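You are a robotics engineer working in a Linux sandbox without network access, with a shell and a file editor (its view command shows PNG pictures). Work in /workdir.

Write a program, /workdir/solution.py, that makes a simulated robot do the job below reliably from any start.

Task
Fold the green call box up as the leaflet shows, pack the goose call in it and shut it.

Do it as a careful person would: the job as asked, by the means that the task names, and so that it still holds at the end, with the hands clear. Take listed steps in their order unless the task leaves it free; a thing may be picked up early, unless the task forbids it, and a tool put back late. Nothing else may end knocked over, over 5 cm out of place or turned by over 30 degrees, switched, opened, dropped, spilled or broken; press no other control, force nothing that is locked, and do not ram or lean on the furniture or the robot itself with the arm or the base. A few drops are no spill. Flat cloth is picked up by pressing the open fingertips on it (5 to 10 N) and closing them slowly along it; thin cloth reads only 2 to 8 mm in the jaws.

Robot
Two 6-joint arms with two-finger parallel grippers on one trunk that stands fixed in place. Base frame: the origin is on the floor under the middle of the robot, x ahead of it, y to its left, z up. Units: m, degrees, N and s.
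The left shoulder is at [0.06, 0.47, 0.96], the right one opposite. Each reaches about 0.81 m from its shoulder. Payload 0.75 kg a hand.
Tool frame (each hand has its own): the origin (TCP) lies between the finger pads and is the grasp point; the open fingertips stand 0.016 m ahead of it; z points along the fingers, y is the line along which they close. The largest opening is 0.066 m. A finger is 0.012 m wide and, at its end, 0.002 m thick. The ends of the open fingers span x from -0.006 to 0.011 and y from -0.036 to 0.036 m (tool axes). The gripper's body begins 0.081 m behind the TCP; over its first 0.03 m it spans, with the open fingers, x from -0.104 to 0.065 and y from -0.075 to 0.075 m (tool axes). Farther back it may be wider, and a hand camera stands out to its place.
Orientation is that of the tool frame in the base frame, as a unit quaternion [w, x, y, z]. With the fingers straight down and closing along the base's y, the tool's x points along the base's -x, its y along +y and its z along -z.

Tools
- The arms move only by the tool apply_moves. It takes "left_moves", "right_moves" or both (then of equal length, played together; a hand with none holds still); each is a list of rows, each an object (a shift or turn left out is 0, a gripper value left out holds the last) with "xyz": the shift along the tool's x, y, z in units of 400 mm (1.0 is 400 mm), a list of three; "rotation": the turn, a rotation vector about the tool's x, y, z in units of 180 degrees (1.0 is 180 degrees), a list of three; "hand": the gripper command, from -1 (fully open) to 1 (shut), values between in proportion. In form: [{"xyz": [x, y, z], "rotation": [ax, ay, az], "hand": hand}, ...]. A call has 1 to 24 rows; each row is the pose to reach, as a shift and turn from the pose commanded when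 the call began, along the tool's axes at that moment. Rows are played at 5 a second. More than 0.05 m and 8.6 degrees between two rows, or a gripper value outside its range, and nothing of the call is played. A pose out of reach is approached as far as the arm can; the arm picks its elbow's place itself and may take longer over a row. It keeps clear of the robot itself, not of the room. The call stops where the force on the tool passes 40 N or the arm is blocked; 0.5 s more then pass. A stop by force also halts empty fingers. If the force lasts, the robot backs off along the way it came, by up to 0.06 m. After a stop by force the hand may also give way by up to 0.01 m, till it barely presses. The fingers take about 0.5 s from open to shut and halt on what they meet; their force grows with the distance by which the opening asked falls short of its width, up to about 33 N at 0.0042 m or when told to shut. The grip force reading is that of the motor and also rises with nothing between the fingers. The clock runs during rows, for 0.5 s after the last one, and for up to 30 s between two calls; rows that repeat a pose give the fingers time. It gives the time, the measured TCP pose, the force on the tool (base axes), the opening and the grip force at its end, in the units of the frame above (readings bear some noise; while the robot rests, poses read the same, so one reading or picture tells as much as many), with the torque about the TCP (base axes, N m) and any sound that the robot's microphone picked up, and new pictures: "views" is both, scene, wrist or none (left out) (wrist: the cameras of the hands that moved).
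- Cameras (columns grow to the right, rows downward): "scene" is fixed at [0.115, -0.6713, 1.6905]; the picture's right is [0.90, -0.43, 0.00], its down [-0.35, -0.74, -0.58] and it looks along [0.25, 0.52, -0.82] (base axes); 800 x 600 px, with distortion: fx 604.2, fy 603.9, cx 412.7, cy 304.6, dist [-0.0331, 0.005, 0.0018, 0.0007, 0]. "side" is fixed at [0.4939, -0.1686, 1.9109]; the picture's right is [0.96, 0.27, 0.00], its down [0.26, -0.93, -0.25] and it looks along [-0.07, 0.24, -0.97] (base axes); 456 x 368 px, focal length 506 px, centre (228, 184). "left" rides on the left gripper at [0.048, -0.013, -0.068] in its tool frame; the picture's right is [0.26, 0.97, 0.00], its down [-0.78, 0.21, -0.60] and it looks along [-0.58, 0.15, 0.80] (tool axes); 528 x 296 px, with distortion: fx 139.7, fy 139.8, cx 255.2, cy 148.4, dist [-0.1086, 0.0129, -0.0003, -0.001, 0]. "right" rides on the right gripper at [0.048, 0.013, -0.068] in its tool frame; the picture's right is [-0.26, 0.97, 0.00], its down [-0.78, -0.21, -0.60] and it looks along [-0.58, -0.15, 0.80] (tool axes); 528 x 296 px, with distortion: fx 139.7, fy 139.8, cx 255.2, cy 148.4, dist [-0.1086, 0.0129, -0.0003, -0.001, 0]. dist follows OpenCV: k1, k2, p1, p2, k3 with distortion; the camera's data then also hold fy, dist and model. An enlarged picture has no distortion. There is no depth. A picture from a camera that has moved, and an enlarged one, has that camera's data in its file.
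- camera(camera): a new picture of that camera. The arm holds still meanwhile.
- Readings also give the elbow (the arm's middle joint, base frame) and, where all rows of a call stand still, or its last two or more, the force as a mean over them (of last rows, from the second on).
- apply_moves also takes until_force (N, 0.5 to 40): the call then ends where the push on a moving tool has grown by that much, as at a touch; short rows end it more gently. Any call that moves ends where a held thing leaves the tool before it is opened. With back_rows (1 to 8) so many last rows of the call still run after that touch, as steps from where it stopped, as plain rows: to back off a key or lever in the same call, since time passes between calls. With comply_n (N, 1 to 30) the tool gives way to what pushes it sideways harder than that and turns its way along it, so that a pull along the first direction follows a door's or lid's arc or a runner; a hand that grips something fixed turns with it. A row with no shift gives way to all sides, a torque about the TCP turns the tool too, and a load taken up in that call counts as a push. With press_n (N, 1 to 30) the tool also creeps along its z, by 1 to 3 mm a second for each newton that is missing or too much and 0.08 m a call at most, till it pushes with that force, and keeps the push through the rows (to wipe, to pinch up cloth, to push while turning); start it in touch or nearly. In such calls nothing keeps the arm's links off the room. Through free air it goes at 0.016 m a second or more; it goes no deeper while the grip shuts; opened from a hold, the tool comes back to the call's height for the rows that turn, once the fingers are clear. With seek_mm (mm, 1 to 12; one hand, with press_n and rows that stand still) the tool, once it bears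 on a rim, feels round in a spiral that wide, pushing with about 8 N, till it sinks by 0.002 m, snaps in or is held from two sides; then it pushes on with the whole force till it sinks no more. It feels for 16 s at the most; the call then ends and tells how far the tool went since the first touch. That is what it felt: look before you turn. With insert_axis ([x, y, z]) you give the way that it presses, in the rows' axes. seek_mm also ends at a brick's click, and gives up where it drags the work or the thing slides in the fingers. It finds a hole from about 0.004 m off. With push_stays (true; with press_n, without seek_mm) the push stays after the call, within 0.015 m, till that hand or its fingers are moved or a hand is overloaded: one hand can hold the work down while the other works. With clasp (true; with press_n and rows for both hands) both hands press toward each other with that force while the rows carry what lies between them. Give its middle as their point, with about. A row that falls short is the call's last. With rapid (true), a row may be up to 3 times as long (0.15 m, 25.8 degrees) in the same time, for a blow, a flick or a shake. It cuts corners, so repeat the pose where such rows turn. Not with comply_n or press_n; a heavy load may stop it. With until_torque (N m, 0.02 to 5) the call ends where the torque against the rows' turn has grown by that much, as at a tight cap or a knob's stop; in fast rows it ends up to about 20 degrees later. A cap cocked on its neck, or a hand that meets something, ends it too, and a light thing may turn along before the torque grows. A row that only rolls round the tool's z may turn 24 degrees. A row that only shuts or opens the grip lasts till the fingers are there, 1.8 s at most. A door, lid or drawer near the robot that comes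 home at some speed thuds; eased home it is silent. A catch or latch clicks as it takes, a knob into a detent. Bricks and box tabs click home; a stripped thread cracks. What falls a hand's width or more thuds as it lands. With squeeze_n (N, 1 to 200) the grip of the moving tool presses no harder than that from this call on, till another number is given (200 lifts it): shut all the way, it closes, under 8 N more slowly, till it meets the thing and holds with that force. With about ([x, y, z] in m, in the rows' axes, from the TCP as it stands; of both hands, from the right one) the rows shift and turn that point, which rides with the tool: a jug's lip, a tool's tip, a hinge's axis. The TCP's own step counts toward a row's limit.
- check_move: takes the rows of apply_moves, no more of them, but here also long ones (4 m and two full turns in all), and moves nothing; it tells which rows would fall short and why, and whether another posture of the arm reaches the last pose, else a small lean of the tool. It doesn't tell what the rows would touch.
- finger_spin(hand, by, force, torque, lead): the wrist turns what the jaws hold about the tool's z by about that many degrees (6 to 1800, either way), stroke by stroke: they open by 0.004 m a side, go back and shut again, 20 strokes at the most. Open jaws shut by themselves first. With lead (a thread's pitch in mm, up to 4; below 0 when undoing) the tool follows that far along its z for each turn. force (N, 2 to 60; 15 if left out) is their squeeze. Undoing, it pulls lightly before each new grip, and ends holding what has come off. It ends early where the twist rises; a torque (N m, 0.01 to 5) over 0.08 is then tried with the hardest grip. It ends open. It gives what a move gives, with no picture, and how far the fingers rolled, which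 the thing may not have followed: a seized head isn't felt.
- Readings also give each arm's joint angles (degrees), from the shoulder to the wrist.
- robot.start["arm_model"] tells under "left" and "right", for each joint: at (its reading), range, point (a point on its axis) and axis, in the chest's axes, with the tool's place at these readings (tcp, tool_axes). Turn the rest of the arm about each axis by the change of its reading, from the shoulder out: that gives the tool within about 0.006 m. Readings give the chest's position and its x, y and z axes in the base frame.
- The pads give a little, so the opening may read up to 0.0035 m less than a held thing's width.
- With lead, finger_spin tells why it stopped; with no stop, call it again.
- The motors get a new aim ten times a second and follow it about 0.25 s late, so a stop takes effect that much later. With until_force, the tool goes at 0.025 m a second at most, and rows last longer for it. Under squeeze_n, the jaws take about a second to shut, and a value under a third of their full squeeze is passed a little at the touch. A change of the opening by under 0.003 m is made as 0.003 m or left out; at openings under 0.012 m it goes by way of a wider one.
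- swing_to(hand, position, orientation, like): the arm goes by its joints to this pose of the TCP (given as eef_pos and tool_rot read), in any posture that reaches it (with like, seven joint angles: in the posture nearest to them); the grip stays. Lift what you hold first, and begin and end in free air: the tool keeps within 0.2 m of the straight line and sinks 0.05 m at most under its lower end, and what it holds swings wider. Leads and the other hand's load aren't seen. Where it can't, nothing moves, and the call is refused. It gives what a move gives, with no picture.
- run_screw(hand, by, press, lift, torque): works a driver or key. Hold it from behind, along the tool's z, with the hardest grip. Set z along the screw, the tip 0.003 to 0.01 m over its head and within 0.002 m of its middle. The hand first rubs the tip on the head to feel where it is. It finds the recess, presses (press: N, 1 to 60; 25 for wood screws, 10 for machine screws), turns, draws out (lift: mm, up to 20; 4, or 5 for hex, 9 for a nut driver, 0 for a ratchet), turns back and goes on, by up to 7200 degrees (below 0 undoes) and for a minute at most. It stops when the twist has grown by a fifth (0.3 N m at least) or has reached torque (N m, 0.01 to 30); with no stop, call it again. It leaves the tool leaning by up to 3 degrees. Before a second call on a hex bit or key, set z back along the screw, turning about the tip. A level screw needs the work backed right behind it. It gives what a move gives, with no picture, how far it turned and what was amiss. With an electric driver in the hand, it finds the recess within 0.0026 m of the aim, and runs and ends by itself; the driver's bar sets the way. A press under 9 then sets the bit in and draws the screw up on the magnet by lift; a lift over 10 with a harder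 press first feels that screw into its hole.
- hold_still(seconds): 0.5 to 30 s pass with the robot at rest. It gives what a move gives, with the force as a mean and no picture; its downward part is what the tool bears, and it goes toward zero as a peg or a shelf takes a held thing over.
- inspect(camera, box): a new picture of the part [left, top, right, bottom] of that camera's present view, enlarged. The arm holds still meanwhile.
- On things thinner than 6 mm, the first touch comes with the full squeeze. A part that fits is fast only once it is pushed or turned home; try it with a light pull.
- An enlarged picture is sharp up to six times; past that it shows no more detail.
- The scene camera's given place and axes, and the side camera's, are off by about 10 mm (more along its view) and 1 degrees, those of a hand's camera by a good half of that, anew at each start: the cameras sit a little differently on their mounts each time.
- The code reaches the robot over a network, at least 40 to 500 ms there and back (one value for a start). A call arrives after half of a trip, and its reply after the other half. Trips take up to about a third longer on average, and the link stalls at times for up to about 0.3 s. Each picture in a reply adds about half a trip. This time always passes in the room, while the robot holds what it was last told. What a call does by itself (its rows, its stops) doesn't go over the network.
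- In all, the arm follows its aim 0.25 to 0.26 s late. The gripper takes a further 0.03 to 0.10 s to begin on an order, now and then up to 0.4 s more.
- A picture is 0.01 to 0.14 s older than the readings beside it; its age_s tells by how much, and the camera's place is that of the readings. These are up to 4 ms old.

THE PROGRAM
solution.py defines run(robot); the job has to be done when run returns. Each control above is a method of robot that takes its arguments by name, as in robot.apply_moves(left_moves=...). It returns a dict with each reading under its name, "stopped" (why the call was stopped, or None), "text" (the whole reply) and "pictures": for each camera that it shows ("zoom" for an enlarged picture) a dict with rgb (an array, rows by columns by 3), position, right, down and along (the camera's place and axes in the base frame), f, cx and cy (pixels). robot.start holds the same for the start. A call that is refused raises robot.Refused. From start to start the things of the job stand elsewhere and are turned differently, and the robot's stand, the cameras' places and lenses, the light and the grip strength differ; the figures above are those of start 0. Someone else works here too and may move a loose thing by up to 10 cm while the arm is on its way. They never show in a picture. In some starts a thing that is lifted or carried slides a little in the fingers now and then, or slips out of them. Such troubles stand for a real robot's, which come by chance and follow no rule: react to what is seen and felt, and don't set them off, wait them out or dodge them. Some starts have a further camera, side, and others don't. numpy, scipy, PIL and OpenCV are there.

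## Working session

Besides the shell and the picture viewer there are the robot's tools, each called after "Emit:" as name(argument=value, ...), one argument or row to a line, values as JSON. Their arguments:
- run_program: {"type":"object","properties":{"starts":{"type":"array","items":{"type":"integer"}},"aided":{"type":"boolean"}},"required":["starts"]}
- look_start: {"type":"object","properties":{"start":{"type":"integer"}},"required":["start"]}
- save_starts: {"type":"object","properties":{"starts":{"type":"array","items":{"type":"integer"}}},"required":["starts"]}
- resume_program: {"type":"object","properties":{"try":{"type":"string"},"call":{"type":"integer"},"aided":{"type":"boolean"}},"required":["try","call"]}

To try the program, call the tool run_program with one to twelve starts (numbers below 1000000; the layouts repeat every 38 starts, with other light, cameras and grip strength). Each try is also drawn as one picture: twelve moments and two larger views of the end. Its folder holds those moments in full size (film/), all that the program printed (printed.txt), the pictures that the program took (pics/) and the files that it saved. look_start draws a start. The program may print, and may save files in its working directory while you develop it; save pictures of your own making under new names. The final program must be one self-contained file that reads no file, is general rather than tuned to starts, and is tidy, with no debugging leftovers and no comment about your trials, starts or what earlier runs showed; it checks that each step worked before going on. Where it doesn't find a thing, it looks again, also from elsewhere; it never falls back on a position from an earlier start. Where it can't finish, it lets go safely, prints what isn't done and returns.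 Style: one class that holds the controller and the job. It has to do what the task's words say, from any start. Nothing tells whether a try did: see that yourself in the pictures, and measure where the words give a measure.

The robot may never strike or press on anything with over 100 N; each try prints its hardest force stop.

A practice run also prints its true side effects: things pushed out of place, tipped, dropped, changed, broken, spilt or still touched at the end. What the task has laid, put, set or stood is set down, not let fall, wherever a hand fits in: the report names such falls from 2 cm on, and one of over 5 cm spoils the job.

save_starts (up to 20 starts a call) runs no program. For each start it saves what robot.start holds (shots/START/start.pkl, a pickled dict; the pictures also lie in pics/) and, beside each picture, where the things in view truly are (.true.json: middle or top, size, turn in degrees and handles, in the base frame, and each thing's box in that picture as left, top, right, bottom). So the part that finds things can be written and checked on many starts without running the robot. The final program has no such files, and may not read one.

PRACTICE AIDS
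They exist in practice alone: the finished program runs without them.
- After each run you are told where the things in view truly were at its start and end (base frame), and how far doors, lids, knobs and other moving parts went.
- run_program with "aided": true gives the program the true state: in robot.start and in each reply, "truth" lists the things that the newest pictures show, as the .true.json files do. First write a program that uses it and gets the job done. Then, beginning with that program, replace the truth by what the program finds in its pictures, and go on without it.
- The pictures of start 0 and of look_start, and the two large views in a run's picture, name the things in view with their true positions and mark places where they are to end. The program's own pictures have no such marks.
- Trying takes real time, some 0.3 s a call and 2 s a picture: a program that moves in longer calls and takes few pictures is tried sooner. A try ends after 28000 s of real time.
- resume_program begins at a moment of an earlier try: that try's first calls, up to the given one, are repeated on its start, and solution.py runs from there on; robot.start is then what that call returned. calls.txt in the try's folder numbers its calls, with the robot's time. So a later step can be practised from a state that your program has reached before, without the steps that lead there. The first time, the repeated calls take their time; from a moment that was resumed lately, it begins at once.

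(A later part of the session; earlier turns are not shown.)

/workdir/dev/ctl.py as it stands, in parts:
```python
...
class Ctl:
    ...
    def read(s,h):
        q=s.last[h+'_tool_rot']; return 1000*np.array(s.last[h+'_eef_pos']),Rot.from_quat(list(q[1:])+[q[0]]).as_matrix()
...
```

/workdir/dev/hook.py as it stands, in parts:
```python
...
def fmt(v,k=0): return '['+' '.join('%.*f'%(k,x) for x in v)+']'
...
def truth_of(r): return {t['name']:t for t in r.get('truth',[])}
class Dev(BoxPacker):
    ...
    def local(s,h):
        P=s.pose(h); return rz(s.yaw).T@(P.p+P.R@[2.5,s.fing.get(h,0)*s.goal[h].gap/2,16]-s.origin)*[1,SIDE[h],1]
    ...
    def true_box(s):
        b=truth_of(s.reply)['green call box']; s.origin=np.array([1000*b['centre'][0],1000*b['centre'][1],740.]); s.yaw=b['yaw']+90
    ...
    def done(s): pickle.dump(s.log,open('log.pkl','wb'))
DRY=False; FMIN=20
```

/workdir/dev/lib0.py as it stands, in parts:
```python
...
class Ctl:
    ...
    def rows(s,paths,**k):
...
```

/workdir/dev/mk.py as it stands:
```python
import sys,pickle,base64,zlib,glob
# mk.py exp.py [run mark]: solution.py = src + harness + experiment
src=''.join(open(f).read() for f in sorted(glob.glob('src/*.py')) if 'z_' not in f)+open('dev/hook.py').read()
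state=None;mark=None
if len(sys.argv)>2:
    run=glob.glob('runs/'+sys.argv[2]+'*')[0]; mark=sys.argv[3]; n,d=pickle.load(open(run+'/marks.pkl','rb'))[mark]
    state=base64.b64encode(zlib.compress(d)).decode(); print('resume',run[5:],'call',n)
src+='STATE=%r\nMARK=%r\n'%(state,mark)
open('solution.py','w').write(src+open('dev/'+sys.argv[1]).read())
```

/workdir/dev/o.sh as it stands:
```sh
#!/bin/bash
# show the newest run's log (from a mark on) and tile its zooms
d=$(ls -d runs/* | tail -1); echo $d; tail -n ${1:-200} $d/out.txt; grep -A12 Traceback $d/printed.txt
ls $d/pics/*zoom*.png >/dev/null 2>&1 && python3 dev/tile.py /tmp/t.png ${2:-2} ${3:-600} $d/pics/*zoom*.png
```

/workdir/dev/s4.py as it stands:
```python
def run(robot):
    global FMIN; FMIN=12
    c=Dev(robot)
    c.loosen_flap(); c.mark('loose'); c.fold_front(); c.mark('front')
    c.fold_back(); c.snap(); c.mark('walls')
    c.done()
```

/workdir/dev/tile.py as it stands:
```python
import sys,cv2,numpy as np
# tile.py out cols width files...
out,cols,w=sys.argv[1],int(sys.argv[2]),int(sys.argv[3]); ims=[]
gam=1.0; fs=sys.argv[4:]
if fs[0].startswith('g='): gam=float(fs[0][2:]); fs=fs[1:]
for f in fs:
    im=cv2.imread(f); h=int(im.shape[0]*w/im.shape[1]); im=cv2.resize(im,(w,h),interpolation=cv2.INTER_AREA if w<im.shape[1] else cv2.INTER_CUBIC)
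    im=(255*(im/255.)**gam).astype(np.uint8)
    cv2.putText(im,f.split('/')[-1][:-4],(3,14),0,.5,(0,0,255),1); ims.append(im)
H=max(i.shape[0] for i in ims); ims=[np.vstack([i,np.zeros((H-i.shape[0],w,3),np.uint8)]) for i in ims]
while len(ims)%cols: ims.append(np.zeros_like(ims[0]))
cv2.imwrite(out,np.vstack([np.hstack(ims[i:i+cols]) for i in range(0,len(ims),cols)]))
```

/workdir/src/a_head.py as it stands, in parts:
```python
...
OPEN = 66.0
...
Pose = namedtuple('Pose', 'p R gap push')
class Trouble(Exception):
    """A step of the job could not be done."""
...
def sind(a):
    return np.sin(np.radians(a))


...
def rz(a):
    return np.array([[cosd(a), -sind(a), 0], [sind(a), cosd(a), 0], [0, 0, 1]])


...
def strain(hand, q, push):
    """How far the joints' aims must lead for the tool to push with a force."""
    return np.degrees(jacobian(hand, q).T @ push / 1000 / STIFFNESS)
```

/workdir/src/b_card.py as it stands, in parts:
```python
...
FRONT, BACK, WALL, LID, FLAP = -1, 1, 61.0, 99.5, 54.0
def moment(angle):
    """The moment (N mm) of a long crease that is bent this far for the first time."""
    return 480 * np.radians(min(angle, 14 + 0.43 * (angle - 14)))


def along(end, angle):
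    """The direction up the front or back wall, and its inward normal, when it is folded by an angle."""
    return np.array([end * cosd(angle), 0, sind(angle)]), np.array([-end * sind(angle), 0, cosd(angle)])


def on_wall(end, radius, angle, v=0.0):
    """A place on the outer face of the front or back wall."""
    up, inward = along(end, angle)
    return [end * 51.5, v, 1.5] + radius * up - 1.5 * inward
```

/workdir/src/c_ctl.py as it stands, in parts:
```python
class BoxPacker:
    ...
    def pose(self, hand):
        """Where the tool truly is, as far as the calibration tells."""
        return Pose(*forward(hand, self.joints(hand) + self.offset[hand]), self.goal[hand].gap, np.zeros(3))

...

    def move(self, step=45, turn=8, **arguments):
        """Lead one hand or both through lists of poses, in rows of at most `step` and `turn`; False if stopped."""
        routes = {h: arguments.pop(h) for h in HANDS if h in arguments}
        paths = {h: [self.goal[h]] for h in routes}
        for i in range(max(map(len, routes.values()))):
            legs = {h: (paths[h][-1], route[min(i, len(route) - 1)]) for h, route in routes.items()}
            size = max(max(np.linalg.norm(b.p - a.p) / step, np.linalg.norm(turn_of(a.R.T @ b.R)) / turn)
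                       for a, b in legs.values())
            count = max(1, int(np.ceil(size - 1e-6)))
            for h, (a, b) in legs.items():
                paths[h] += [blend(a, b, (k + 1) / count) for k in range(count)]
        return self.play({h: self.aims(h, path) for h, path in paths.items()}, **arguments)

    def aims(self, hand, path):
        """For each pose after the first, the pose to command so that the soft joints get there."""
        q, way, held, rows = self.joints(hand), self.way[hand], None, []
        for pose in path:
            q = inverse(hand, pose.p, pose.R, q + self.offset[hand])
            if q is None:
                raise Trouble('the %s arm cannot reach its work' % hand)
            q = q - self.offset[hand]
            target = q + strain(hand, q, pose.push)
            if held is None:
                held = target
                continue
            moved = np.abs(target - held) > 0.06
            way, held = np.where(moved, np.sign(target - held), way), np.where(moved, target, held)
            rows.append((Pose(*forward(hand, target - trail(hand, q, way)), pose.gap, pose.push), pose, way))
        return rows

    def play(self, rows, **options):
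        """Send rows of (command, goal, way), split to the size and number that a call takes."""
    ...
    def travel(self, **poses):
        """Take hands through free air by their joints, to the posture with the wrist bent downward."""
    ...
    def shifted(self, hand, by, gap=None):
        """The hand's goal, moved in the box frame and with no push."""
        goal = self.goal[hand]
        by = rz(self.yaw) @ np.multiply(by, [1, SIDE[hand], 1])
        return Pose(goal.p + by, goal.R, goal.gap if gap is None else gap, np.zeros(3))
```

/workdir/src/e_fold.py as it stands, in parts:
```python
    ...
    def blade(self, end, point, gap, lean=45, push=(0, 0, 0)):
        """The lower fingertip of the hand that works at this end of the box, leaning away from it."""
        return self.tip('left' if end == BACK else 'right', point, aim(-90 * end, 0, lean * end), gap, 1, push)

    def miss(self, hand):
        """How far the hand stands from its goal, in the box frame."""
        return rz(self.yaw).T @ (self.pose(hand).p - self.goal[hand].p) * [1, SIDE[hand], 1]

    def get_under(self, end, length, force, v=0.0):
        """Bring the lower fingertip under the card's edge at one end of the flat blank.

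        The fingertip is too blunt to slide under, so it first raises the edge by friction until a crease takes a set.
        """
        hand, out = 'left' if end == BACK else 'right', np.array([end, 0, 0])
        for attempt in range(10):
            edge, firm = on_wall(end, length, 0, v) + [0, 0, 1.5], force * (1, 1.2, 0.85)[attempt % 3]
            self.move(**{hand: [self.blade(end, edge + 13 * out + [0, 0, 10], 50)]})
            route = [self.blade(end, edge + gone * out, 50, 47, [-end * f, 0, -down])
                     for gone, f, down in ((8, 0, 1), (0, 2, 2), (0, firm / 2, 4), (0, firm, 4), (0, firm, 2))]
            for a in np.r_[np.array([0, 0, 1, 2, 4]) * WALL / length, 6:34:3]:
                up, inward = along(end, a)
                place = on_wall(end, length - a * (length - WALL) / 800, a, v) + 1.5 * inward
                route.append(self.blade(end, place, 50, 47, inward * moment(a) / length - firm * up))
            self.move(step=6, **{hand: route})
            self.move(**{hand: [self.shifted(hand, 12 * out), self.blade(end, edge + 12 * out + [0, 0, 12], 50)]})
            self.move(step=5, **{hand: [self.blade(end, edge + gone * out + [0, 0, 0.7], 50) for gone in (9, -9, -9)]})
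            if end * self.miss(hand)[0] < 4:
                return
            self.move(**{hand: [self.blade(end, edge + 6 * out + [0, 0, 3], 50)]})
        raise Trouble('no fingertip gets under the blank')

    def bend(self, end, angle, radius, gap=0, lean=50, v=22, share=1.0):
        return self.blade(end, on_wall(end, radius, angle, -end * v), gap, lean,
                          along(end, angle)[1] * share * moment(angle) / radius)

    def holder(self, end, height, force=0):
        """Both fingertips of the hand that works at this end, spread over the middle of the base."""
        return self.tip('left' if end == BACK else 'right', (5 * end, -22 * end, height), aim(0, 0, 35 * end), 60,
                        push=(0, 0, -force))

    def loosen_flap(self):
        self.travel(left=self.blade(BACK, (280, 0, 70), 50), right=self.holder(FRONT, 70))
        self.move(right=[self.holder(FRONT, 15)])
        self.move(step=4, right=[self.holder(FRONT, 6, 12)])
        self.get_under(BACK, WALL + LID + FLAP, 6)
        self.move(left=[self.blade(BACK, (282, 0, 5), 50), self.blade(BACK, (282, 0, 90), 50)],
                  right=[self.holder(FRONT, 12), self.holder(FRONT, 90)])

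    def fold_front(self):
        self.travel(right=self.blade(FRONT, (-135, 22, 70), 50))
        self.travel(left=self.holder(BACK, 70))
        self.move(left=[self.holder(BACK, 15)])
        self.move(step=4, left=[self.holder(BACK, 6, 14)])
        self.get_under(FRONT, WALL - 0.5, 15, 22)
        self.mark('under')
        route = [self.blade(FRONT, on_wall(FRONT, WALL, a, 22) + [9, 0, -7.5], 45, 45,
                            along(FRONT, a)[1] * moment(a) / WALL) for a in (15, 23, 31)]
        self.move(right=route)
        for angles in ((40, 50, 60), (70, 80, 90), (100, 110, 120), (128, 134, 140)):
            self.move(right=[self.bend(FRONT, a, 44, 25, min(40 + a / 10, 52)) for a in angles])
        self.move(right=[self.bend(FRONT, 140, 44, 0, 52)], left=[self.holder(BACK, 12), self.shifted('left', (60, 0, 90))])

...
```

```bash
cd /workdir && dev/o.sh 100 3 500 | cut -c1-200
```

```text
runs/027_start8
#11 L[280 -1 70] e[-0 -1 0] R[-4 23 70] e[1 1 0] F[11 11 -6] | box=(337,53,742,93)
#12 R[-4 24 14] e[1 2 -1] F[-9 -8 5] |
#13 R[-7 22 5] e[-2 -0 -1] F[-7 -4 24] | box=(337,53,741,93)
#14 L[279 1 12] e[0 1 0] |
#15 L[255 -1 66] e[2 -1 -1] | B=8 Lid=11 T=5 box=(338,53,741,93)
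#16 L[226 -1 115] e[0 -1 1] | B=10 Lid=28 T=8
#17 L[279 1 15] e[1 1 1] | B=0 Lid=6 T=0
#18 L[258 1 2] e[1 1 -0] |
#19 L[282 1 91] e[-0 0 1] R[-3 22 92] e[2 0 2] |
== loose call 19 t=44
#20 R[-135 22 69] e[0 -0 -1] F[6 10 -7] |
#21 L[4 -21 70] e[-1 1 0] |
#22 L[5 -21 14] e[-0 1 -1] |
#23 L[7 -20 5] e[2 2 -1] F[4 0 25] |
#24 R[-125 23 13] e[-0 1 1] |
#25 R[-83 -1 34] e[20 -23 -1] |
#26 R[-126 24 13] e[-2 2 -1] |
#27 R[-112 32 1] e[-9 10 -2] F[-12 -8 8] |
#28 R[-116 22 3] e[2 -0 -1] F[7 8 -8] |
#29 R[-126 20 9] e[-1 -1 -2] |
#30 R[-79 -5 32] e[23 -28 -3] |
#31 R[-127 23 15] e[-3 1 1] |
#32 R[-112 29 0] e[-9 7 -2] F[-12 -9 7] |
#33 R[-117 21 5] e[1 -1 1] F[7 8 -8] |
#34 R[-125 20 11] e[0 -1 -0] F[7 8 -10] |
#35 R[-84 3 34] e[18 -19 -0] |
#36 R[-123 24 16] e[1 2 3] |
#37 R[-111 23 2] e[-8 2 -0] F[-20 -15 16] | box=(338,53,741,94)
#38 R[-117 22 4] e[1 -0 -0] F[7 8 -8] |
#39 R[-125 22 10] e[-0 0 -2] F[8 7 -10] |
#40 R[-82 0 34] e[20 -22 -0] |
#41 R[-125 24 16] e[-2 2 2] |
#42 R[-111 29 1] e[-8 7 -2] F[-12 -9 7] |
#43 R[-118 21 5] e[-1 -1 1] F[7 9 -8] |
#44 R[-125 21 12] e[-0 -1 0] F[7 8 -10] |
#45 R[-79 -5 32] e[23 -27 -3] |
#46 R[-125 22 15] e[-1 0 1] |
#47 R[-111 23 2] e[-8 2 -0] F[-20 -15 16] | box=(339,54,741,94)
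#48 R[-118 22 4] e[0 -0 -0] F[7 9 -10] |
#49 R[-126 22 12] e[-1 -0 -0] F[8 9 -10] |
#50 R[-83 1 35] e[19 -21 1] |
#51 R[-124 21 13] e[-0 -1 -0] |
#52 R[-111 31 1] e[-8 9 -1] F[-12 -9 8] |
#53 R[-116 21 4] e[2 -1 -1] F[7 8 -9] |
#54 R[-124 22 11] e[1 -0 -1] F[7 8 -10] |
#55 R[-82 -1 34] e[21 -23 -1] |
#56 R[-124 24 13] e[0 3 -1] |
#57 R[-111 29 1] e[-8 7 -1] F[-12 -8 6] |
#58 R[-117 22 6] e[1 0 1] F[7 8 -9] |
#59 R[-125 21 11] e[-1 -1 -1] F[6 9 -9] |
#60 R[-79 -5 32] e[23 -27 -2] |
#61 R[-125 24 14] e[-1 2 0] |
#62 R[-110 24 2] e[-7 2 -0] F[-21 -16 15] |
#63 R[-117 23 5] e[1 1 1] F[7 10 -9] |
#64 R[-126 23 12] e[-1 1 0] F[7 8 -10] |
#65 R[-83 2 35] e[19 -20 1] |
#66 R[-126 22 14] e[-2 0 1] |
#67 R[-110 23 2] e[-7 1 -0] F[-19 -16 14] |
#68 R[-117 21 5] e[1 -0 1] F[7 7 -9] |
#69 R[-124 21 11] e[0 -1 -0] F[7 7 -9] |
#70 R[-81 -1 34] e[21 -23 -0] |
#71 R[-125 23 17] e[-1 1 4] |
#72 R[-110 23 1] e[-7 1 -1] F[-21 -16 15] | box=(340,54,741,94)
#73 R[-117 21 6] e[1 -1 1] F[8 9 -8] |
Traceback (most recent call last):
  File "solution.py", line 499, in run
    c.loosen_flap(); c.mark('loose'); c.fold_front(); c.mark('front')
                                      ~~~~~~~~~~~~^^
  File "solution.py", line 412, in fold_front
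    self.get_under(FRONT, WALL - 0.5, 15, 22)
    ~~~~~~~~~~~~~~^^^^^^^^^^^^^^^^^^^^^^^^^^^
  File "solution.py", line 388, in get_under
    raise Trouble('no fingertip gets under the blank')
```

```bash
cd /workdir && cat > dev/s5.py <<'E'
def run(robot):
    global FMIN, say; FMIN=0
    c=Dev(robot); loud=say; say=lambda *a:None
    c.travel(left=c.holder(BACK,70),right=c.blade(FRONT,(-125,22,70),50))
    c.move(left=[c.holder(BACK,15)]); c.move(step=4,left=[c.holder(BACK,6,14)])
    F=lambda:0 if DRY else truth_of(c.reply)['green call box front wall']['now']
    for Fr,lean in [(Fr,lean) for lean in (15,30,45) for Fr in (8,14) for k in range(2)]:
        if not DRY: c.true_box()
        B=lambda p,push=(0,0,0):c.blade(FRONT,p,56,lean,push)
        w=2*sind(lean); edge=np.array([-112,22,w])
        def show():
            p=c.local('right'); return ' (%.1f %.1f %.1f)%.1f'%(p[0]+112,p[1]-22,p[2],F())
        c.move(right=[c.shifted('right',(-12,0,0)),B(edge+[-10,0,8])])
        c.move(step=3,right=[B(edge+[-g,0,0],[f,0,-d]) for g,f,d in((7,0,3),(7,0,3),(-3,2,3),(-3,2,3))])
        o='Fr%d L%d:'%(Fr,lean)+show()
        c.move(right=[B(edge,[f,0,-d]) for f,d in((6,7),(Fr/2+3,7),(Fr,7))]); o+=show()
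        c.move(right=[B(edge,[Fr,0,-d]) for d in(5,3.5,2,1,0)]); o+=show()
        for part in ((.5,1,2),(3,4,6),(9,12)):
            P=[]
            for a in part:
                up,n=along(FRONT,a); P.append(B(on_wall(FRONT,60.5,a,22)+w*n,n*moment(a)/60-Fr*up))
            c.move(right=P); o+=show()
        loud(o,fmt(rz(c.yaw).T@c.reply['right_wrist_force']))
    c.done()
E
python3 dev/mk.py s5.py 018 turned && python3 dev/dry.py 8 | tail -3
```

```text
resume 018_start8 call 10
  #69 {'right jump': -21}
time 130 calls 87
```

Emit:
resume_program(
  try="018_start8",
  call=10,
  aided=true,
)

```text
start 8: the program ran to its end; ended at 163 s after 87 calls; force stops 0; side effects: call box is still touched; call box front is still touched; picture: runs/028_start8/film.png
truly, at the start (base frame, m): green call box middle [0.348, 0.035, 0.741], turned -90.0 degrees; goose call middle [0.434, -0.28, 0.756], turned -23.0 degrees; green call box inside top [0.352, 0.035, 0.743], turned -90.0 degrees; green call box left outer wall middle [0.348, 0.164, 0.741], turned to -0.0 degrees (shut 90.0, open 0.0); green call box left front ear middle [0.267, 0.153, 0.741], turned to -0.0 degrees (shut 90.0, open 0.0); green call box left wall top middle [0.348, 0.198, 0.741], turned to -0.0 degrees (shut 90.0, open 0.0); green call box left back ear middle [0.428, 0.152, 0.741], turned to 0.0 degrees (shut 90.0, open 0.0); green call box front wall middle [0.266, 0.035, 0.741], turned to 0.0 degrees (shut 90.0, open 0.0); green call box left inner wall middle [0.348, 0.231, 0.741], turned to -0.0 degrees (shut 90.0, open 0.0); green call box right inner wall middle [0.347, -0.161, 0.741], turned to -0.0 degrees (shut 90.0, open 0.0); green call box right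 wall top middle [0.347, -0.128, 0.741], turned to -0.0 degrees (shut 90.0, open 0.0); green call box back wall middle [0.43, 0.035, 0.741], turned to -0.0 degrees (shut 90.0, open 0.0); green call box right outer wall middle [0.347, -0.094, 0.741], turned to -0.0 degrees (shut 90.0, open 0.0); green call box right front ear middle [0.267, -0.082, 0.741], turned to -0.0 degrees (shut 90.0, open 0.0); green call box left lid wing middle [0.51, 0.144, 0.741], turned to 0.0 degrees (shut 90.0, open 0.0); green call box right back ear middle [0.428, -0.083, 0.741], turned to 0.0 degrees (shut 90.0, open 0.0)
truly, at the end (base frame, m): green call box middle [0.339, 0.053, 0.741], turned 4.0 degrees; goose call middle [0.434, -0.28, 0.756], turned -23.0 degrees; green call box inside top [0.339, 0.057, 0.743], turned 4.0 degrees; green call box front wall middle [0.344, -0.028, 0.747], turned to 10.5 degrees (shut 90.0, open 0.0); green call box back wall middle [0.334, 0.135, 0.741], turned to 0.0 degrees (shut 90.0, open 0.0); green call box right front ear middle [0.461, -0.02, 0.747], turned to 0.0 degrees (shut 90.0, open 0.0); green call box right outer wall middle [0.468, 0.061, 0.742], turned to 0.0 degrees (shut 90.0, open 0.0); green call box right back ear middle [0.451, 0.141, 0.742], turned to 0.2 degrees (shut 90.0, open 0.0); green call box right wall top middle [0.502, 0.063, 0.742], turned to -0.0 degrees (shut 90.0, open 0.0); green call box lid middle [0.329, 0.215, 0.742], turned to -0.0 degrees (shut 90.0, open 0.0); green call box left front ear middle [0.227, -0.034, 0.747], turned to 0.2 degrees (shut 90.0, open 0.0); green call box left outer wall middle [0.21, 0.045, 0.742], turned to 0.1 degrees (shut 90.0, open 0.0); green call box left back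 ear middle [0.217, 0.126, 0.742], turned to 0.2 degrees (shut 90.0, open 0.0); green call box right lid wing middle [0.438, 0.222, 0.742], turned to 0.2 degrees (shut 90.0, open 0.0); green call box right inner wall middle [0.535, 0.065, 0.742], turned to -0.0 degrees (shut 90.0, open 0.0); green call box left wall top middle [0.177, 0.043, 0.742], turned to -0.0 degrees (shut 90.0, open 0.0)
truly, parts that move: green call box left outer wall turns from 90 (shut) to 0 (open) degrees: -0 at the start, -0 to 0.1 on the way, 0.1 at the end; green call box left front ear turns from 90 (shut) to 0 (open) degrees: -0 at the start, -0 to 0.2 on the way, 0.2 at the end; green call box left wall top turns from 90 (shut) to 0 (open) degrees: -0 at the start, -0 to -0 on the way, -0 at the end; green call box left back ear turns from 90 (shut) to 0 (open) degrees: 0 at the start, 0 to 0.2 on the way, 0.2 at the end; green call box front wall turns from 90 (shut) to 0 (open) degrees: 0 at the start, 0 to 12.6 on the way, 10.5 at the end; green call box left inner wall turns from 90 (shut) to 0 (open) degrees: -0 at the start, -0 to -0 on the way, -0 at the end; green call box right inner wall turns from 90 (shut) to 0 (open) degrees: -0 at the start, -0 to -0 on the way, -0 at the end; green call box right wall top turns from 90 (shut) to 0 (open) degrees: -0 at the start, -0 to -0 on the way, -0 at the end
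```

```bash
cd /workdir && dev/o.sh 100 3 500 | cut -c1-200
```

```text
runs/028_start8
Fr8 L15: (-0.7 1.2 -0.9)0.0 (0.2 1.2 -0.9)0.0 (0.3 1.1 -0.5)0.4 (-0.1 1.3 1.7)2.4 (0.3 1.3 5.9)6.2 (17.4 -10.1 19.6)0.0 [1 -0 -7]
Fr8 L15: (-0.9 1.7 -0.9)0.0 (-0.1 1.8 -0.8)0.1 (0.4 1.6 -0.3)0.6 (-0.3 1.4 2.5)2.9 (0.2 1.6 5.6)6.1 (18.4 -12.3 19.8)0.0 [2 -0 -6]
Fr14 L15: (-0.8 0.3 -0.9)0.0 (0.4 0.5 -1.0)0.1 (0.9 0.6 -0.5)0.4 (0.9 0.6 2.6)2.9 (1.0 0.5 5.9)6.3 (1.5 0.7 12.0)12.2 [-11 -3 -10]
Fr14 L15: (-0.7 1.2 -1.0)0.0 (0.6 1.2 -0.6)0.1 (0.8 1.1 -0.1)0.6 (0.9 1.2 2.2)2.8 (1.0 1.2 5.7)6.0 (2.1 1.4 12.5)12.6 [-2 -9 -11]
Fr8 L30: (-0.2 2.4 -0.2)0.0 (0.4 2.4 -0.0)0.0 (0.6 2.3 1.0)0.7 (0.3 2.4 3.6)3.5 (0.8 2.3 6.9)6.5 (17.7 -11.7 19.3)0.3 [1 -0 -8]
Fr8 L30: (-0.5 2.5 -0.2)0.2 (-0.2 2.5 -0.0)0.2 (0.2 2.4 0.6)0.5 (-0.1 2.4 3.2)3.1 (0.0 2.2 6.7)6.5 (18.1 -11.2 19.6)0.3 [1 -1 -8]
Fr14 L30: (-0.9 1.7 -0.2)0.2 (0.3 1.8 0.1)0.3 (0.8 1.8 0.5)0.6 (0.5 1.7 2.7)2.7 (0.6 1.7 6.3)5.9 (27.8 -21.6 20.8)0.0 [2 2 -7]
Fr14 L30: (-0.7 1.5 0.0)0.0 (0.2 1.4 0.2)0.0 (0.7 1.5 0.7)0.4 (0.2 1.4 3.3)2.9 (0.6 1.3 6.7)6.0 (30.1 -24.0 22.5)0.0 [2 2 -8]
Fr8 L45: (-1.3 5.0 0.4)0.0 (-0.2 3.9 0.5)0.0 (-0.0 2.3 1.1)0.0 (0.3 3.2 2.8)0.5 (0.5 2.6 8.5)5.7 (16.8 -14.3 17.7)0.3 [7 -7 -10]
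Fr8 L45: (-1.4 5.4 0.4)0.3 (-0.3 3.2 0.5)0.3 (0.3 1.7 2.0)0.3 (0.5 2.3 3.2)0.9 (0.5 1.9 8.5)5.7 (16.2 -14.6 18.1)0.4 [6 -6 -9]
Fr14 L45: (-0.6 4.3 0.5)0.4 (-0.1 3.9 0.8)0.4 (0.5 3.6 2.0)1.3 (0.6 2.8 5.0)2.6 (0.8 2.7 7.4)5.0 (1.7 2.9 13.3)10.4 [-3 -13 -13]
Fr14 L45: (-0.9 4.8 0.5)0.0 (-0.1 2.7 0.7)0.0 (0.2 2.1 1.1)0.0 (0.5 2.5 3.9)1.7 (0.7 2.4 7.3)4.7 (1.5 2.5 13.4)10.5 [-1 -13 -13]
```

```bash
cd /workdir && python3 - <<'E'
s=open('src/c_ctl.py').read()
s=s.replace("def move(self, step=45, turn=8, **arguments):","def move(self, step=45, turn=8, firm=False, **arguments):")
s=s.replace("return self.play({h: self.aims(h, path) for h, path in paths.items()}, **arguments)","return self.play({h: self.aims(h, path, firm) for h, path in paths.items()}, **arguments)")
s=s.replace('''    def aims(self, hand, path):
        """For each pose after the first, the pose to command so that the soft joints get there."""''','''    def aims(self, hand, path, firm=False):
        """For each pose after the first, the pose to command so that the soft joints get there.

        With `firm` the push is a least value: friction is allowed for as if every joint worked against it.
        """''')
s=s.replace('''            target = q + strain(hand, q, pose.push)
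''','''            lead = strain(hand, q, pose.push)
            target = q + lead
''')
s=s.replace('''            rows.append((Pose(*forward''','''            if firm:
                way = np.where(np.abs(lead) > 0.1, np.sign(lead), way)
            rows.append((Pose(*forward''')
open('src/c_ctl.py','w').write(s)
E
cat > dev/s5.py <<'E'
def run(robot):
    global FMIN, say; FMIN=0
    c=Dev(robot); loud=say; say=lambda *a:None
    c.travel(left=c.holder(BACK,70),right=c.blade(FRONT,(-125,22,70),50))
    c.move(left=[c.holder(BACK,15)]); c.move(step=4,left=[c.holder(BACK,6,14)])
    F=lambda:0 if DRY else truth_of(c.reply)['green call box front wall']['now']
    for Fr,lean,top in [(Fr,lean,12) for lean in (15,30,45) for Fr in (6,9,13) for k in range(2)]+[(13,40,33)]:
        if not DRY: c.true_box()
        B=lambda p,push=(0,0,0):c.blade(FRONT,p,56,lean,push)
        w=2*sind(lean); edge=np.array([-112,22,w])
        def show():
            p=c.local('right'); return ' (%.1f %.1f %.1f)%.1f'%(p[0]+112,p[1]-22,p[2],F())
        c.move(right=[c.shifted('right',(-12,0,0)),B(edge+[-10,0,8])])
        c.move(step=3,right=[B(edge+[-g,0,0],[f,0,-d]) for g,f,d in((7,0,3),(7,0,3),(-3,2,3),(-3,2,3))])
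        o='Fr%d L%d:'%(Fr,lean)+show()
        P=[B(edge,[f,0,-d]) for f,d in((6,7),(Fr,7),(Fr,4),(Fr,2))]
        for a in (0,1.5,*range(3,top+1,3)):
            up,n=along(FRONT,a); P.append(B(on_wall(FRONT,60.5,a,22)+w*n,n*moment(a)/60-Fr*up))
        c.move(right=P,firm=True); o+=show()
        loud(o,fmt(rz(c.yaw).T@c.reply['right_wrist_force']))
    c.done()
E
python3 dev/mk.py s5.py 018 turned && python3 dev/dry.py 8 | tail -3
```

```text
resume 018_start8 call 10
  #49 {'right jump': -21}
time 128 calls 60
```

Emit:
resume_program(
  try="018_start8",
  call=10,
  aided=true,
)

```text
start 8: the program ran to its end; ended at 158 s after 60 calls; force stops 0; side effects: call box is still touched; picture: runs/029_start8/film.png
truly, at the start (base frame, m): green call box middle [0.348, 0.035, 0.741], turned -90.0 degrees; goose call middle [0.434, -0.28, 0.756], turned -23.0 degrees; green call box inside top [0.352, 0.035, 0.743], turned -90.0 degrees; green call box left outer wall middle [0.348, 0.164, 0.741], turned to -0.0 degrees (shut 90.0, open 0.0); green call box left front ear middle [0.267, 0.153, 0.741], turned to -0.0 degrees (shut 90.0, open 0.0); green call box left wall top middle [0.348, 0.198, 0.741], turned to -0.0 degrees (shut 90.0, open 0.0); green call box left back ear middle [0.428, 0.152, 0.741], turned to 0.0 degrees (shut 90.0, open 0.0); green call box front wall middle [0.266, 0.035, 0.741], turned to 0.0 degrees (shut 90.0, open 0.0); green call box left inner wall middle [0.348, 0.231, 0.741], turned to -0.0 degrees (shut 90.0, open 0.0); green call box right inner wall middle [0.347, -0.161, 0.741], turned to -0.0 degrees (shut 90.0, open 0.0); green call box right wall top middle [0.347, -0.128, 0.741], turned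 to -0.0 degrees (shut 90.0, open 0.0); green call box back wall middle [0.43, 0.035, 0.741], turned to -0.0 degrees (shut 90.0, open 0.0); green call box right outer wall middle [0.347, -0.094, 0.741], turned to -0.0 degrees (shut 90.0, open 0.0); green call box right front ear middle [0.267, -0.082, 0.741], turned to -0.0 degrees (shut 90.0, open 0.0); green call box left lid wing middle [0.51, 0.144, 0.741], turned to 0.0 degrees (shut 90.0, open 0.0); green call box right back ear middle [0.428, -0.083, 0.741], turned to 0.0 degrees (shut 90.0, open 0.0)
truly, at the end (base frame, m): green call box middle [0.339, 0.052, 0.741], turned 4.0 degrees; goose call middle [0.434, -0.28, 0.756], turned -23.0 degrees; green call box inside top [0.339, 0.056, 0.743], turned 4.0 degrees; green call box front wall middle [0.345, -0.029, 0.742], turned to 1.4 degrees (shut 90.0, open 0.0); green call box back wall middle [0.334, 0.134, 0.741], turned to 0.0 degrees (shut 90.0, open 0.0); green call box right outer wall middle [0.468, 0.061, 0.742], turned to 0.0 degrees (shut 90.0, open 0.0); green call box right back ear middle [0.451, 0.141, 0.742], turned to 0.2 degrees (shut 90.0, open 0.0); green call box left front ear middle [0.227, -0.036, 0.742], turned to 0.2 degrees (shut 90.0, open 0.0); green call box right front ear middle [0.462, -0.02, 0.742], turned to 0.0 degrees (shut 90.0, open 0.0); green call box right wall top middle [0.502, 0.063, 0.742], turned to -0.0 degrees (shut 90.0, open 0.0); green call box lid middle [0.329, 0.215, 0.742], turned to -0.0 degrees (shut 90.0, open 0.0); green call box left outer wall middle [0.211, 0.044, 0.742], turned to 0.0 degrees (shut 90.0, open 0.0); green call box left back ear middle [0.217, 0.125, 0.742], turned to 0.2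 degrees (shut 90.0, open 0.0); green call box right lid wing middle [0.438, 0.222, 0.742], turned to 0.2 degrees (shut 90.0, open 0.0); green call box right inner wall middle [0.535, 0.065, 0.742], turned to -0.0 degrees (shut 90.0, open 0.0); green call box left wall top middle [0.177, 0.042, 0.742], turned to -0.0 degrees (shut 90.0, open 0.0)
truly, parts that move: green call box left outer wall turns from 90 (shut) to 0 (open) degrees: -0 at the start, -0 to -0 on the way, 0 at the end; green call box left front ear turns from 90 (shut) to 0 (open) degrees: -0 at the start, -0 to 0.2 on the way, 0.2 at the end; green call box left wall top turns from 90 (shut) to 0 (open) degrees: -0 at the start, -0 to -0 on the way, -0 at the end; green call box left back ear turns from 90 (shut) to 0 (open) degrees: 0 at the start, 0 to 0.2 on the way, 0.2 at the end; green call box front wall turns from 90 (shut) to 0 (open) degrees: 0 at the start, 0 to 10.5 on the way, 1.4 at the end; green call box left inner wall turns from 90 (shut) to 0 (open) degrees: -0 at the start, -0 to -0 on the way, -0 at the end; green call box right inner wall turns from 90 (shut) to 0 (open) degrees: -0 at the start, -0 to -0 on the way, -0 at the end; green call box right wall top turns from 90 (shut) to 0 (open) degrees: -0 at the start, -0 to -0 on the way, -0 at the end
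```

```bash
cd /workdir && dev/o.sh 100 3 500 | cut -c1-200
```

```text
runs/029_start8
Fr6 L15: (-0.8 1.8 -0.9)0.0 (0.9 2.0 10.3)10.5 [-0 -5 -13]
Fr6 L15: (-0.7 -0.0 -0.7)0.0 (0.5 -0.1 8.8)9.2 [-5 -1 -12]
Fr9 L15: (-0.7 1.1 -0.9)0.0 (0.9 1.2 9.9)10.1 [-7 -2 -12]
Fr9 L15: (-0.8 0.9 -0.9)0.0 (1.0 1.0 9.6)9.9 [-5 -5 -11]
Fr13 L15: (-0.9 2.0 -1.0)0.0 (1.1 2.3 9.6)9.7 [-10 -2 -12]
Fr13 L15: (-0.9 0.8 -0.8)0.0 (1.1 0.7 10.1)10.3 [-8 -4 -12]
Fr6 L30: (-1.0 2.7 -0.1)0.0 (16.6 -8.8 19.6)0.6 [2 -1 -8]
Fr6 L30: (-1.1 2.3 -0.0)0.6 (16.8 -9.0 19.2)0.0 [2 0 -8]
Fr9 L30: (-0.2 2.3 -0.3)0.0 (21.8 -14.4 20.6)0.0 [1 -0 -8]
Fr9 L30: (-0.2 1.7 -0.3)0.0 (22.9 -15.1 20.3)0.1 [1 1 -8]
Fr13 L30: (-0.8 1.9 -0.2)0.1 (28.6 -18.0 22.4)0.3 [0 -1 -8]
Fr13 L30: (-0.3 2.3 -0.2)0.3 (23.8 -13.7 20.8)0.0 [2 0 -7]
Fr6 L45: (-0.2 5.2 0.3)0.0 (1.8 2.7 12.6)9.5 [-2 -6 -13]
Fr6 L45: (-1.3 5.2 0.4)0.0 (1.9 3.6 12.8)9.9 [-2 -5 -12]
Fr9 L45: (-1.4 4.3 0.3)0.0 (2.1 2.7 13.4)10.4 [-4 -5 -13]
Fr9 L45: (-1.4 4.9 0.4)0.0 (1.8 4.7 12.6)9.8 [-3 -7 -12]
Fr13 L45: (-2.2 5.9 0.4)0.0 (2.1 3.1 12.1)9.4 [-6 -9 -12]
Fr13 L45: (-0.4 4.5 0.5)0.0 (2.0 3.6 11.9)9.0 [-8 -7 -12]
Fr13 L40: (-0.5 3.7 0.5)0.0 (29.8 -25.0 24.9)1.4 [-1 3 -5]
```

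```bash
cd /workdir && sed -i 's/for Fr,lean,top in .*/for Fr,lean,top in [(Fr,lean,12) for lean in (5,20,24,36,42,48,52,55) for Fr in (3,8)]+[(9,52,33)]:/; s/c.blade(FRONT,p,56,lean,push)/c.blade(FRONT,p,66,lean,push)/; s/((6,7),(Fr,7),(Fr,4),(Fr,2))/((min(6,Fr+2),7),(Fr+2,7),(Fr,4),(Fr,2))/' dev/s5.py && python3 dev/mk.py s5.py 018 turned && python3 dev/dry.py 8 | tail -3
```

```text
resume 018_start8 call 10
  #17 {'hands': 13}
  #18 {'hands': 5}
time 115 calls 54
```

Emit:
resume_program(
  try="018_start8",
  call=10,
  aided=true,
)

```text
start 8: the program ran to its end; ended at 145 s after 54 calls; force stops 0; side effects: call box is still touched; picture: runs/030_start8/film.png
truly, at the start (base frame, m): green call box middle [0.348, 0.035, 0.741], turned -90.0 degrees; goose call middle [0.434, -0.28, 0.756], turned -23.0 degrees; green call box inside top [0.352, 0.035, 0.743], turned -90.0 degrees; green call box left outer wall middle [0.348, 0.164, 0.741], turned to -0.0 degrees (shut 90.0, open 0.0); green call box left front ear middle [0.267, 0.153, 0.741], turned to -0.0 degrees (shut 90.0, open 0.0); green call box left wall top middle [0.348, 0.198, 0.741], turned to -0.0 degrees (shut 90.0, open 0.0); green call box left back ear middle [0.428, 0.152, 0.741], turned to 0.0 degrees (shut 90.0, open 0.0); green call box front wall middle [0.266, 0.035, 0.741], turned to 0.0 degrees (shut 90.0, open 0.0); green call box left inner wall middle [0.348, 0.231, 0.741], turned to -0.0 degrees (shut 90.0, open 0.0); green call box right inner wall middle [0.347, -0.161, 0.741], turned to -0.0 degrees (shut 90.0, open 0.0); green call box right wall top middle [0.347, -0.128, 0.741], turned to -0.0 degrees (shut 90.0, open 0.0); green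 call box back wall middle [0.43, 0.035, 0.741], turned to -0.0 degrees (shut 90.0, open 0.0); green call box right outer wall middle [0.347, -0.094, 0.741], turned to -0.0 degrees (shut 90.0, open 0.0); green call box right front ear middle [0.267, -0.082, 0.741], turned to -0.0 degrees (shut 90.0, open 0.0); green call box left lid wing middle [0.51, 0.144, 0.741], turned to 0.0 degrees (shut 90.0, open 0.0); green call box right back ear middle [0.428, -0.083, 0.741], turned to 0.0 degrees (shut 90.0, open 0.0)
truly, at the end (base frame, m): green call box middle [0.339, 0.052, 0.741], turned 4.0 degrees; goose call middle [0.434, -0.28, 0.756], turned -23.0 degrees; green call box inside top [0.338, 0.056, 0.743], turned 4.0 degrees; green call box back wall middle [0.334, 0.134, 0.741], turned to 0.0 degrees (shut 90.0, open 0.0); green call box front wall middle [0.344, -0.03, 0.744], turned to 4.6 degrees (shut 90.0, open 0.0); green call box right outer wall middle [0.467, 0.06, 0.742], turned to 0.0 degrees (shut 90.0, open 0.0); green call box right back ear middle [0.451, 0.139, 0.742], turned to 0.2 degrees (shut 90.0, open 0.0); green call box right front ear middle [0.461, -0.021, 0.744], turned to 0.0 degrees (shut 90.0, open 0.0); green call box left front ear middle [0.226, -0.036, 0.744], turned to 0.2 degrees (shut 90.0, open 0.0); green call box right wall top middle [0.501, 0.062, 0.742], turned to -0.0 degrees (shut 90.0, open 0.0); green call box lid middle [0.329, 0.214, 0.742], turned to -0.0 degrees (shut 90.0, open 0.0); green call box left outer wall middle [0.21, 0.044, 0.742], turned to 0.0 degrees (shut 90.0, open 0.0); green call box left back ear middle [0.216, 0.125, 0.742], turned to 0.2 degrees (shut 90.0, open 0.0); green call box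 right lid wing middle [0.438, 0.221, 0.742], turned to 0.2 degrees (shut 90.0, open 0.0); green call box right inner wall middle [0.534, 0.064, 0.742], turned to -0.0 degrees (shut 90.0, open 0.0); green call box left wall top middle [0.176, 0.042, 0.742], turned to 0.0 degrees (shut 90.0, open 0.0)
truly, parts that move: green call box left outer wall turns from 90 (shut) to 0 (open) degrees: -0 at the start, -0 to -0 on the way, 0 at the end; green call box left front ear turns from 90 (shut) to 0 (open) degrees: -0 at the start, -0 to 0.2 on the way, 0.2 at the end; green call box left wall top turns from 90 (shut) to 0 (open) degrees: -0 at the start, -0 to -0 on the way, 0 at the end; green call box left back ear turns from 90 (shut) to 0 (open) degrees: 0 at the start, 0 to 0.2 on the way, 0.2 at the end; green call box front wall turns from 90 (shut) to 0 (open) degrees: 0 at the start, 0 to 11.4 on the way, 4.6 at the end; green call box left inner wall turns from 90 (shut) to 0 (open) degrees: -0 at the start, -0 to -0 on the way, -0 at the end; green call box right inner wall turns from 90 (shut) to 0 (open) degrees: -0 at the start, -0 to -0 on the way, -0 at the end; green call box right wall top turns from 90 (shut) to 0 (open) degrees: -0 at the start, -0 to -0 on the way, -0 at the end
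```

```bash
cd /workdir && dev/o.sh 100 3 500 | cut -c1-200
```

```text
runs/030_start8
Fr3 L5: (-1.3 1.7 -1.5)0.0 (5.3 0.9 14.1)0.0 [2 -3 -8]
Fr8 L5: (-2.6 2.3 -1.4)0.0 (-0.2 2.0 8.5)9.5 [-5 -3 -12]
Fr3 L20: (-0.7 2.2 -0.8)0.0 (10.8 -2.4 18.5)0.9 [1 -1 -8]
Fr8 L20: (-1.1 2.2 -0.6)0.9 (1.1 2.0 10.4)11.4 [-7 -2 -13]
Fr3 L24: (-1.4 2.0 -0.6)0.0 (10.5 -4.2 19.0)0.8 [1 -1 -9]
Fr8 L24: (-1.3 2.8 -0.4)0.8 (19.3 -11.4 20.3)0.0 [1 -1 -7]
Fr3 L36: (0.3 3.9 -0.1)0.0 (10.9 -4.7 18.7)0.8 [2 -0 -8]
Fr8 L36: (-0.7 4.1 0.3)0.8 (19.5 -12.1 20.4)0.3 [2 -2 -9]
Fr3 L42: (-0.8 3.8 0.4)0.3 (9.3 -3.2 17.9)0.1 [1 -1 -8]
Fr8 L42: (-0.2 6.0 0.2)0.1 (1.8 4.6 14.1)11.4 [-2 -8 -13]
Fr3 L48: (-1.5 6.1 0.6)0.0 (12.1 -0.3 22.2)0.0 [7 -7 -10]
Fr8 L48: (-0.4 5.3 0.5)0.0 (1.6 4.7 13.2)10.6 [-2 -8 -13]
Fr3 L52: (-0.5 6.1 0.6)0.0 (11.4 -1.7 21.1)0.0 [5 -6 -9]
Fr8 L52: (-1.5 5.4 0.6)0.0 (1.6 4.2 13.7)11.1 [-4 -6 -12]
Fr3 L55: (-1.0 5.1 0.7)0.0 (1.5 3.1 13.5)10.5 [-1 -5 -14]
Fr8 L55: (-1.4 5.1 0.8)0.0 (1.3 3.1 12.7)10.3 [-4 -8 -13]
Fr9 L52: (-1.6 4.6 0.7)0.0 (26.7 -16.0 36.0)4.6 [-4 7 2]
```

```bash
cd /workdir && python3 - <<'E'
s=open('src/e_fold.py').read()
a=s.index("        hand, out = 'left' if end == BACK else 'right', np.array([end, 0, 0])\n        for attempt"); b=s.index("    def bend(self")
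s=s[:a]+'''        hand, out = 'left' if end == BACK else 'right', np.array([end, 0, 0])
        edge = on_wall(end, length, 0, v) + [0, 0, 1.6]

        def touch(gone, inward=0, down=0, up=0):
            return self.blade(end, edge + gone * out + [0, 0, up], OPEN, 53, [-end * inward, 0, -down])

        self.move(**{hand: [touch(12, up=8)]})
        for attempt in range(8):
            self.move(step=3, **{hand: [touch(8, 0, 3), touch(8, 0, 3), touch(-3, 2, 3), touch(-3, 2, 3)]})
            push = force * (1 + attempt % 3 / 6)
            route = [touch(0, f, down) for f, down in ((push / 2, 7), (push, 7), (push, 4), (push, 2))]
            for a in np.r_[np.array([0, 1.5, 3]) * WALL / length, 5:33:3]:
                up, inward = along(end, a)
                place = on_wall(end, length - a * (length - WALL) / 800, a, v) + 1.6 * inward
                route.append(self.blade(end, place, OPEN, 53, inward * moment(a) / length - push * up))
            self.move(firm=True, step=12, **{hand: route})
            self.move(**{hand: [self.shifted(hand, 12 * out), touch(12, up=12)]})
            self.move(step=4, **{hand: [touch(9, 0, 1), touch(-8, 0, 1), touch(-8, 0, 1)]})
            if end * self.miss(hand)[0] < 4:
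                return
        raise Trouble('no fingertip gets under the blank')

'''+s[b:]
s=s.replace("self.get_under(BACK, WALL + LID + FLAP, 6)","self.get_under(BACK, WALL + LID + FLAP, 4)")
s=s.replace("self.blade(BACK, (280, 0, 70), 50)","self.blade(BACK, (280, 0, 70), OPEN, 53)").replace("self.blade(FRONT, (-135, 22, 70), 50)","self.blade(FRONT, (-135, 22, 70), OPEN, 53)")
s=s.replace("self.blade(BACK, (282, 0, 5), 50), self.blade(BACK, (282, 0, 90), 50)","self.blade(BACK, (282, 0, 5), OPEN, 53), self.blade(BACK, (282, 0, 90), OPEN, 53)")
s=s.replace("+ [9, 0, -7.5], 45, 45,","+ [9, 0, -7.5], 55 - a / 3, 55 - a / 3,")
open('src/e_fold.py','w').write(s)
E
python3 dev/mk.py s4.py 018 turned && python3 dev/dry.py 8
```

```text
resume 018_start8 call 10
== loose call 19 t=19
== under call 28 t=39
  #31 {'hands': 16}
  #32 {'hands': 19}
  #33 {'hands': 15}
== front call 34 t=47
== lid call 40 t=63
== both call 45 t=71
== walls call 49 t=104
time 104 calls 39
```

Emit:
resume_program(
  try="018_start8",
  call=10,
  aided=true,
)

```text
start 8: the program ran to its end; ended at 177 s after 57 calls; force stops 1, the hardest at 40 N; side effects: none; picture: runs/031_start8/film.png
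truly, at the start (base frame, m): green call box middle [0.348, 0.035, 0.741], turned -90.0 degrees; goose call middle [0.434, -0.28, 0.756], turned -23.0 degrees; green call box inside top [0.352, 0.035, 0.743], turned -90.0 degrees; green call box left outer wall middle [0.348, 0.164, 0.741], turned to -0.0 degrees (shut 90.0, open 0.0); green call box left front ear middle [0.267, 0.153, 0.741], turned to -0.0 degrees (shut 90.0, open 0.0); green call box left wall top middle [0.348, 0.198, 0.741], turned to -0.0 degrees (shut 90.0, open 0.0); green call box left back ear middle [0.428, 0.152, 0.741], turned to 0.0 degrees (shut 90.0, open 0.0); green call box front wall middle [0.266, 0.035, 0.741], turned to 0.0 degrees (shut 90.0, open 0.0); green call box left inner wall middle [0.348, 0.231, 0.741], turned to -0.0 degrees (shut 90.0, open 0.0); green call box right inner wall middle [0.347, -0.161, 0.741], turned to -0.0 degrees (shut 90.0, open 0.0); green call box right wall top middle [0.347, -0.128, 0.741], turned to -0.0 degrees (shut 90.0, open 0.0); green call box back wall middle [0.43, 0.035, 0.741], turned to -0.0 degrees (shut 90.0, open 0.0); green call box right outer wall middle [0.347, -0.094, 0.741], turned to -0.0 degrees (shut 90.0, open 0.0); green call box right front ear middle [0.267, -0.082, 0.741], turned to -0.0 degrees (shut 90.0, open 0.0); green call box left lid wing middle [0.51, 0.144, 0.741], turned to 0.0 degrees (shut 90.0, open 0.0); green call box right back ear middle [0.428, -0.083, 0.741], turned to 0.0 degrees (shut 90.0, open 0.0)
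truly, at the end (base frame, m): green call box middle [0.337, 0.098, 0.742], turned 11.0 degrees; goose call middle [0.434, -0.28, 0.756], turned -23.0 degrees; green call box inside top [0.336, 0.102, 0.743], turned 11.0 degrees; green call box back wall middle [0.321, 0.179, 0.742], turned to -0.3 degrees (shut 90.0, open 0.0); green call box front wall middle [0.351, 0.021, 0.756], turned to 29.2 degrees (shut 90.0, open 0.0); green call box lid middle [0.306, 0.257, 0.745], turned to 4.6 degrees (shut 90.0, open 0.0); green call box right back ear middle [0.437, 0.199, 0.742], turned to 0.2 degrees (shut 90.0, open 0.0); green call box right lid wing middle [0.414, 0.278, 0.745], turned to 0.2 degrees (shut 90.0, open 0.0); green call box right outer wall middle [0.463, 0.122, 0.742], turned to 0.0 degrees (shut 90.0, open 0.0); green call box right front ear middle [0.466, 0.044, 0.756], turned to 0.0 degrees (shut 90.0, open 0.0); green call box left front ear middle [0.235, 0.0, 0.756], turned to 0.2 degrees (shut 90.0, open 0.0); green call box tuck flap middle [0.292, 0.332, 0.751], turned to 0.1 degrees (shut 90.0, open 0.0); green call box right wall top middle [0.497, 0.128, 0.742], turned to -0.0 degrees (shut 90.0, open 0.0); green call box left back ear middle [0.206, 0.155, 0.742], turned to 0.2 degrees (shut 90.0, open 0.0); green call box left lid wing middle [0.199, 0.237, 0.745], turned to 0.0 degrees (shut 90.0, open 0.0); green call box right inner wall middle [0.529, 0.134, 0.742], turned to -0.0 degrees (shut 90.0, open 0.0)
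truly, parts that move: green call box left outer wall turns from 90 (shut) to 0 (open) degrees: -0 at the start, -0 to 0.6 on the way, 0 at the end; green call box left front ear turns from 90 (shut) to 0 (open) degrees: -0 at the start, -0 to 0.2 on the way, 0.2 at the end; green call box left wall top turns from 90 (shut) to 0 (open) degrees: -0 at the start, -0 to -0 on the way, -0 at the end; green call box left back ear turns from 90 (shut) to 0 (open) degrees: 0 at the start, 0 to 0.2 on the way, 0.2 at the end; green call box front wall turns from 90 (shut) to 0 (open) degrees: 0 at the start, 0 to 76.6 on the way, 29.2 at the end; green call box left inner wall turns from 90 (shut) to 0 (open) degrees: -0 at the start, -0 to -0 on the way, -0 at the end; green call box right inner wall turns from 90 (shut) to 0 (open) degrees: -0 at the start, -0 to -0 on the way, -0 at the end; green call box right wall top turns from 90 (shut) to 0 (open) degrees: -0 at the start, -0 to -0 on the way, -0 at the end
```

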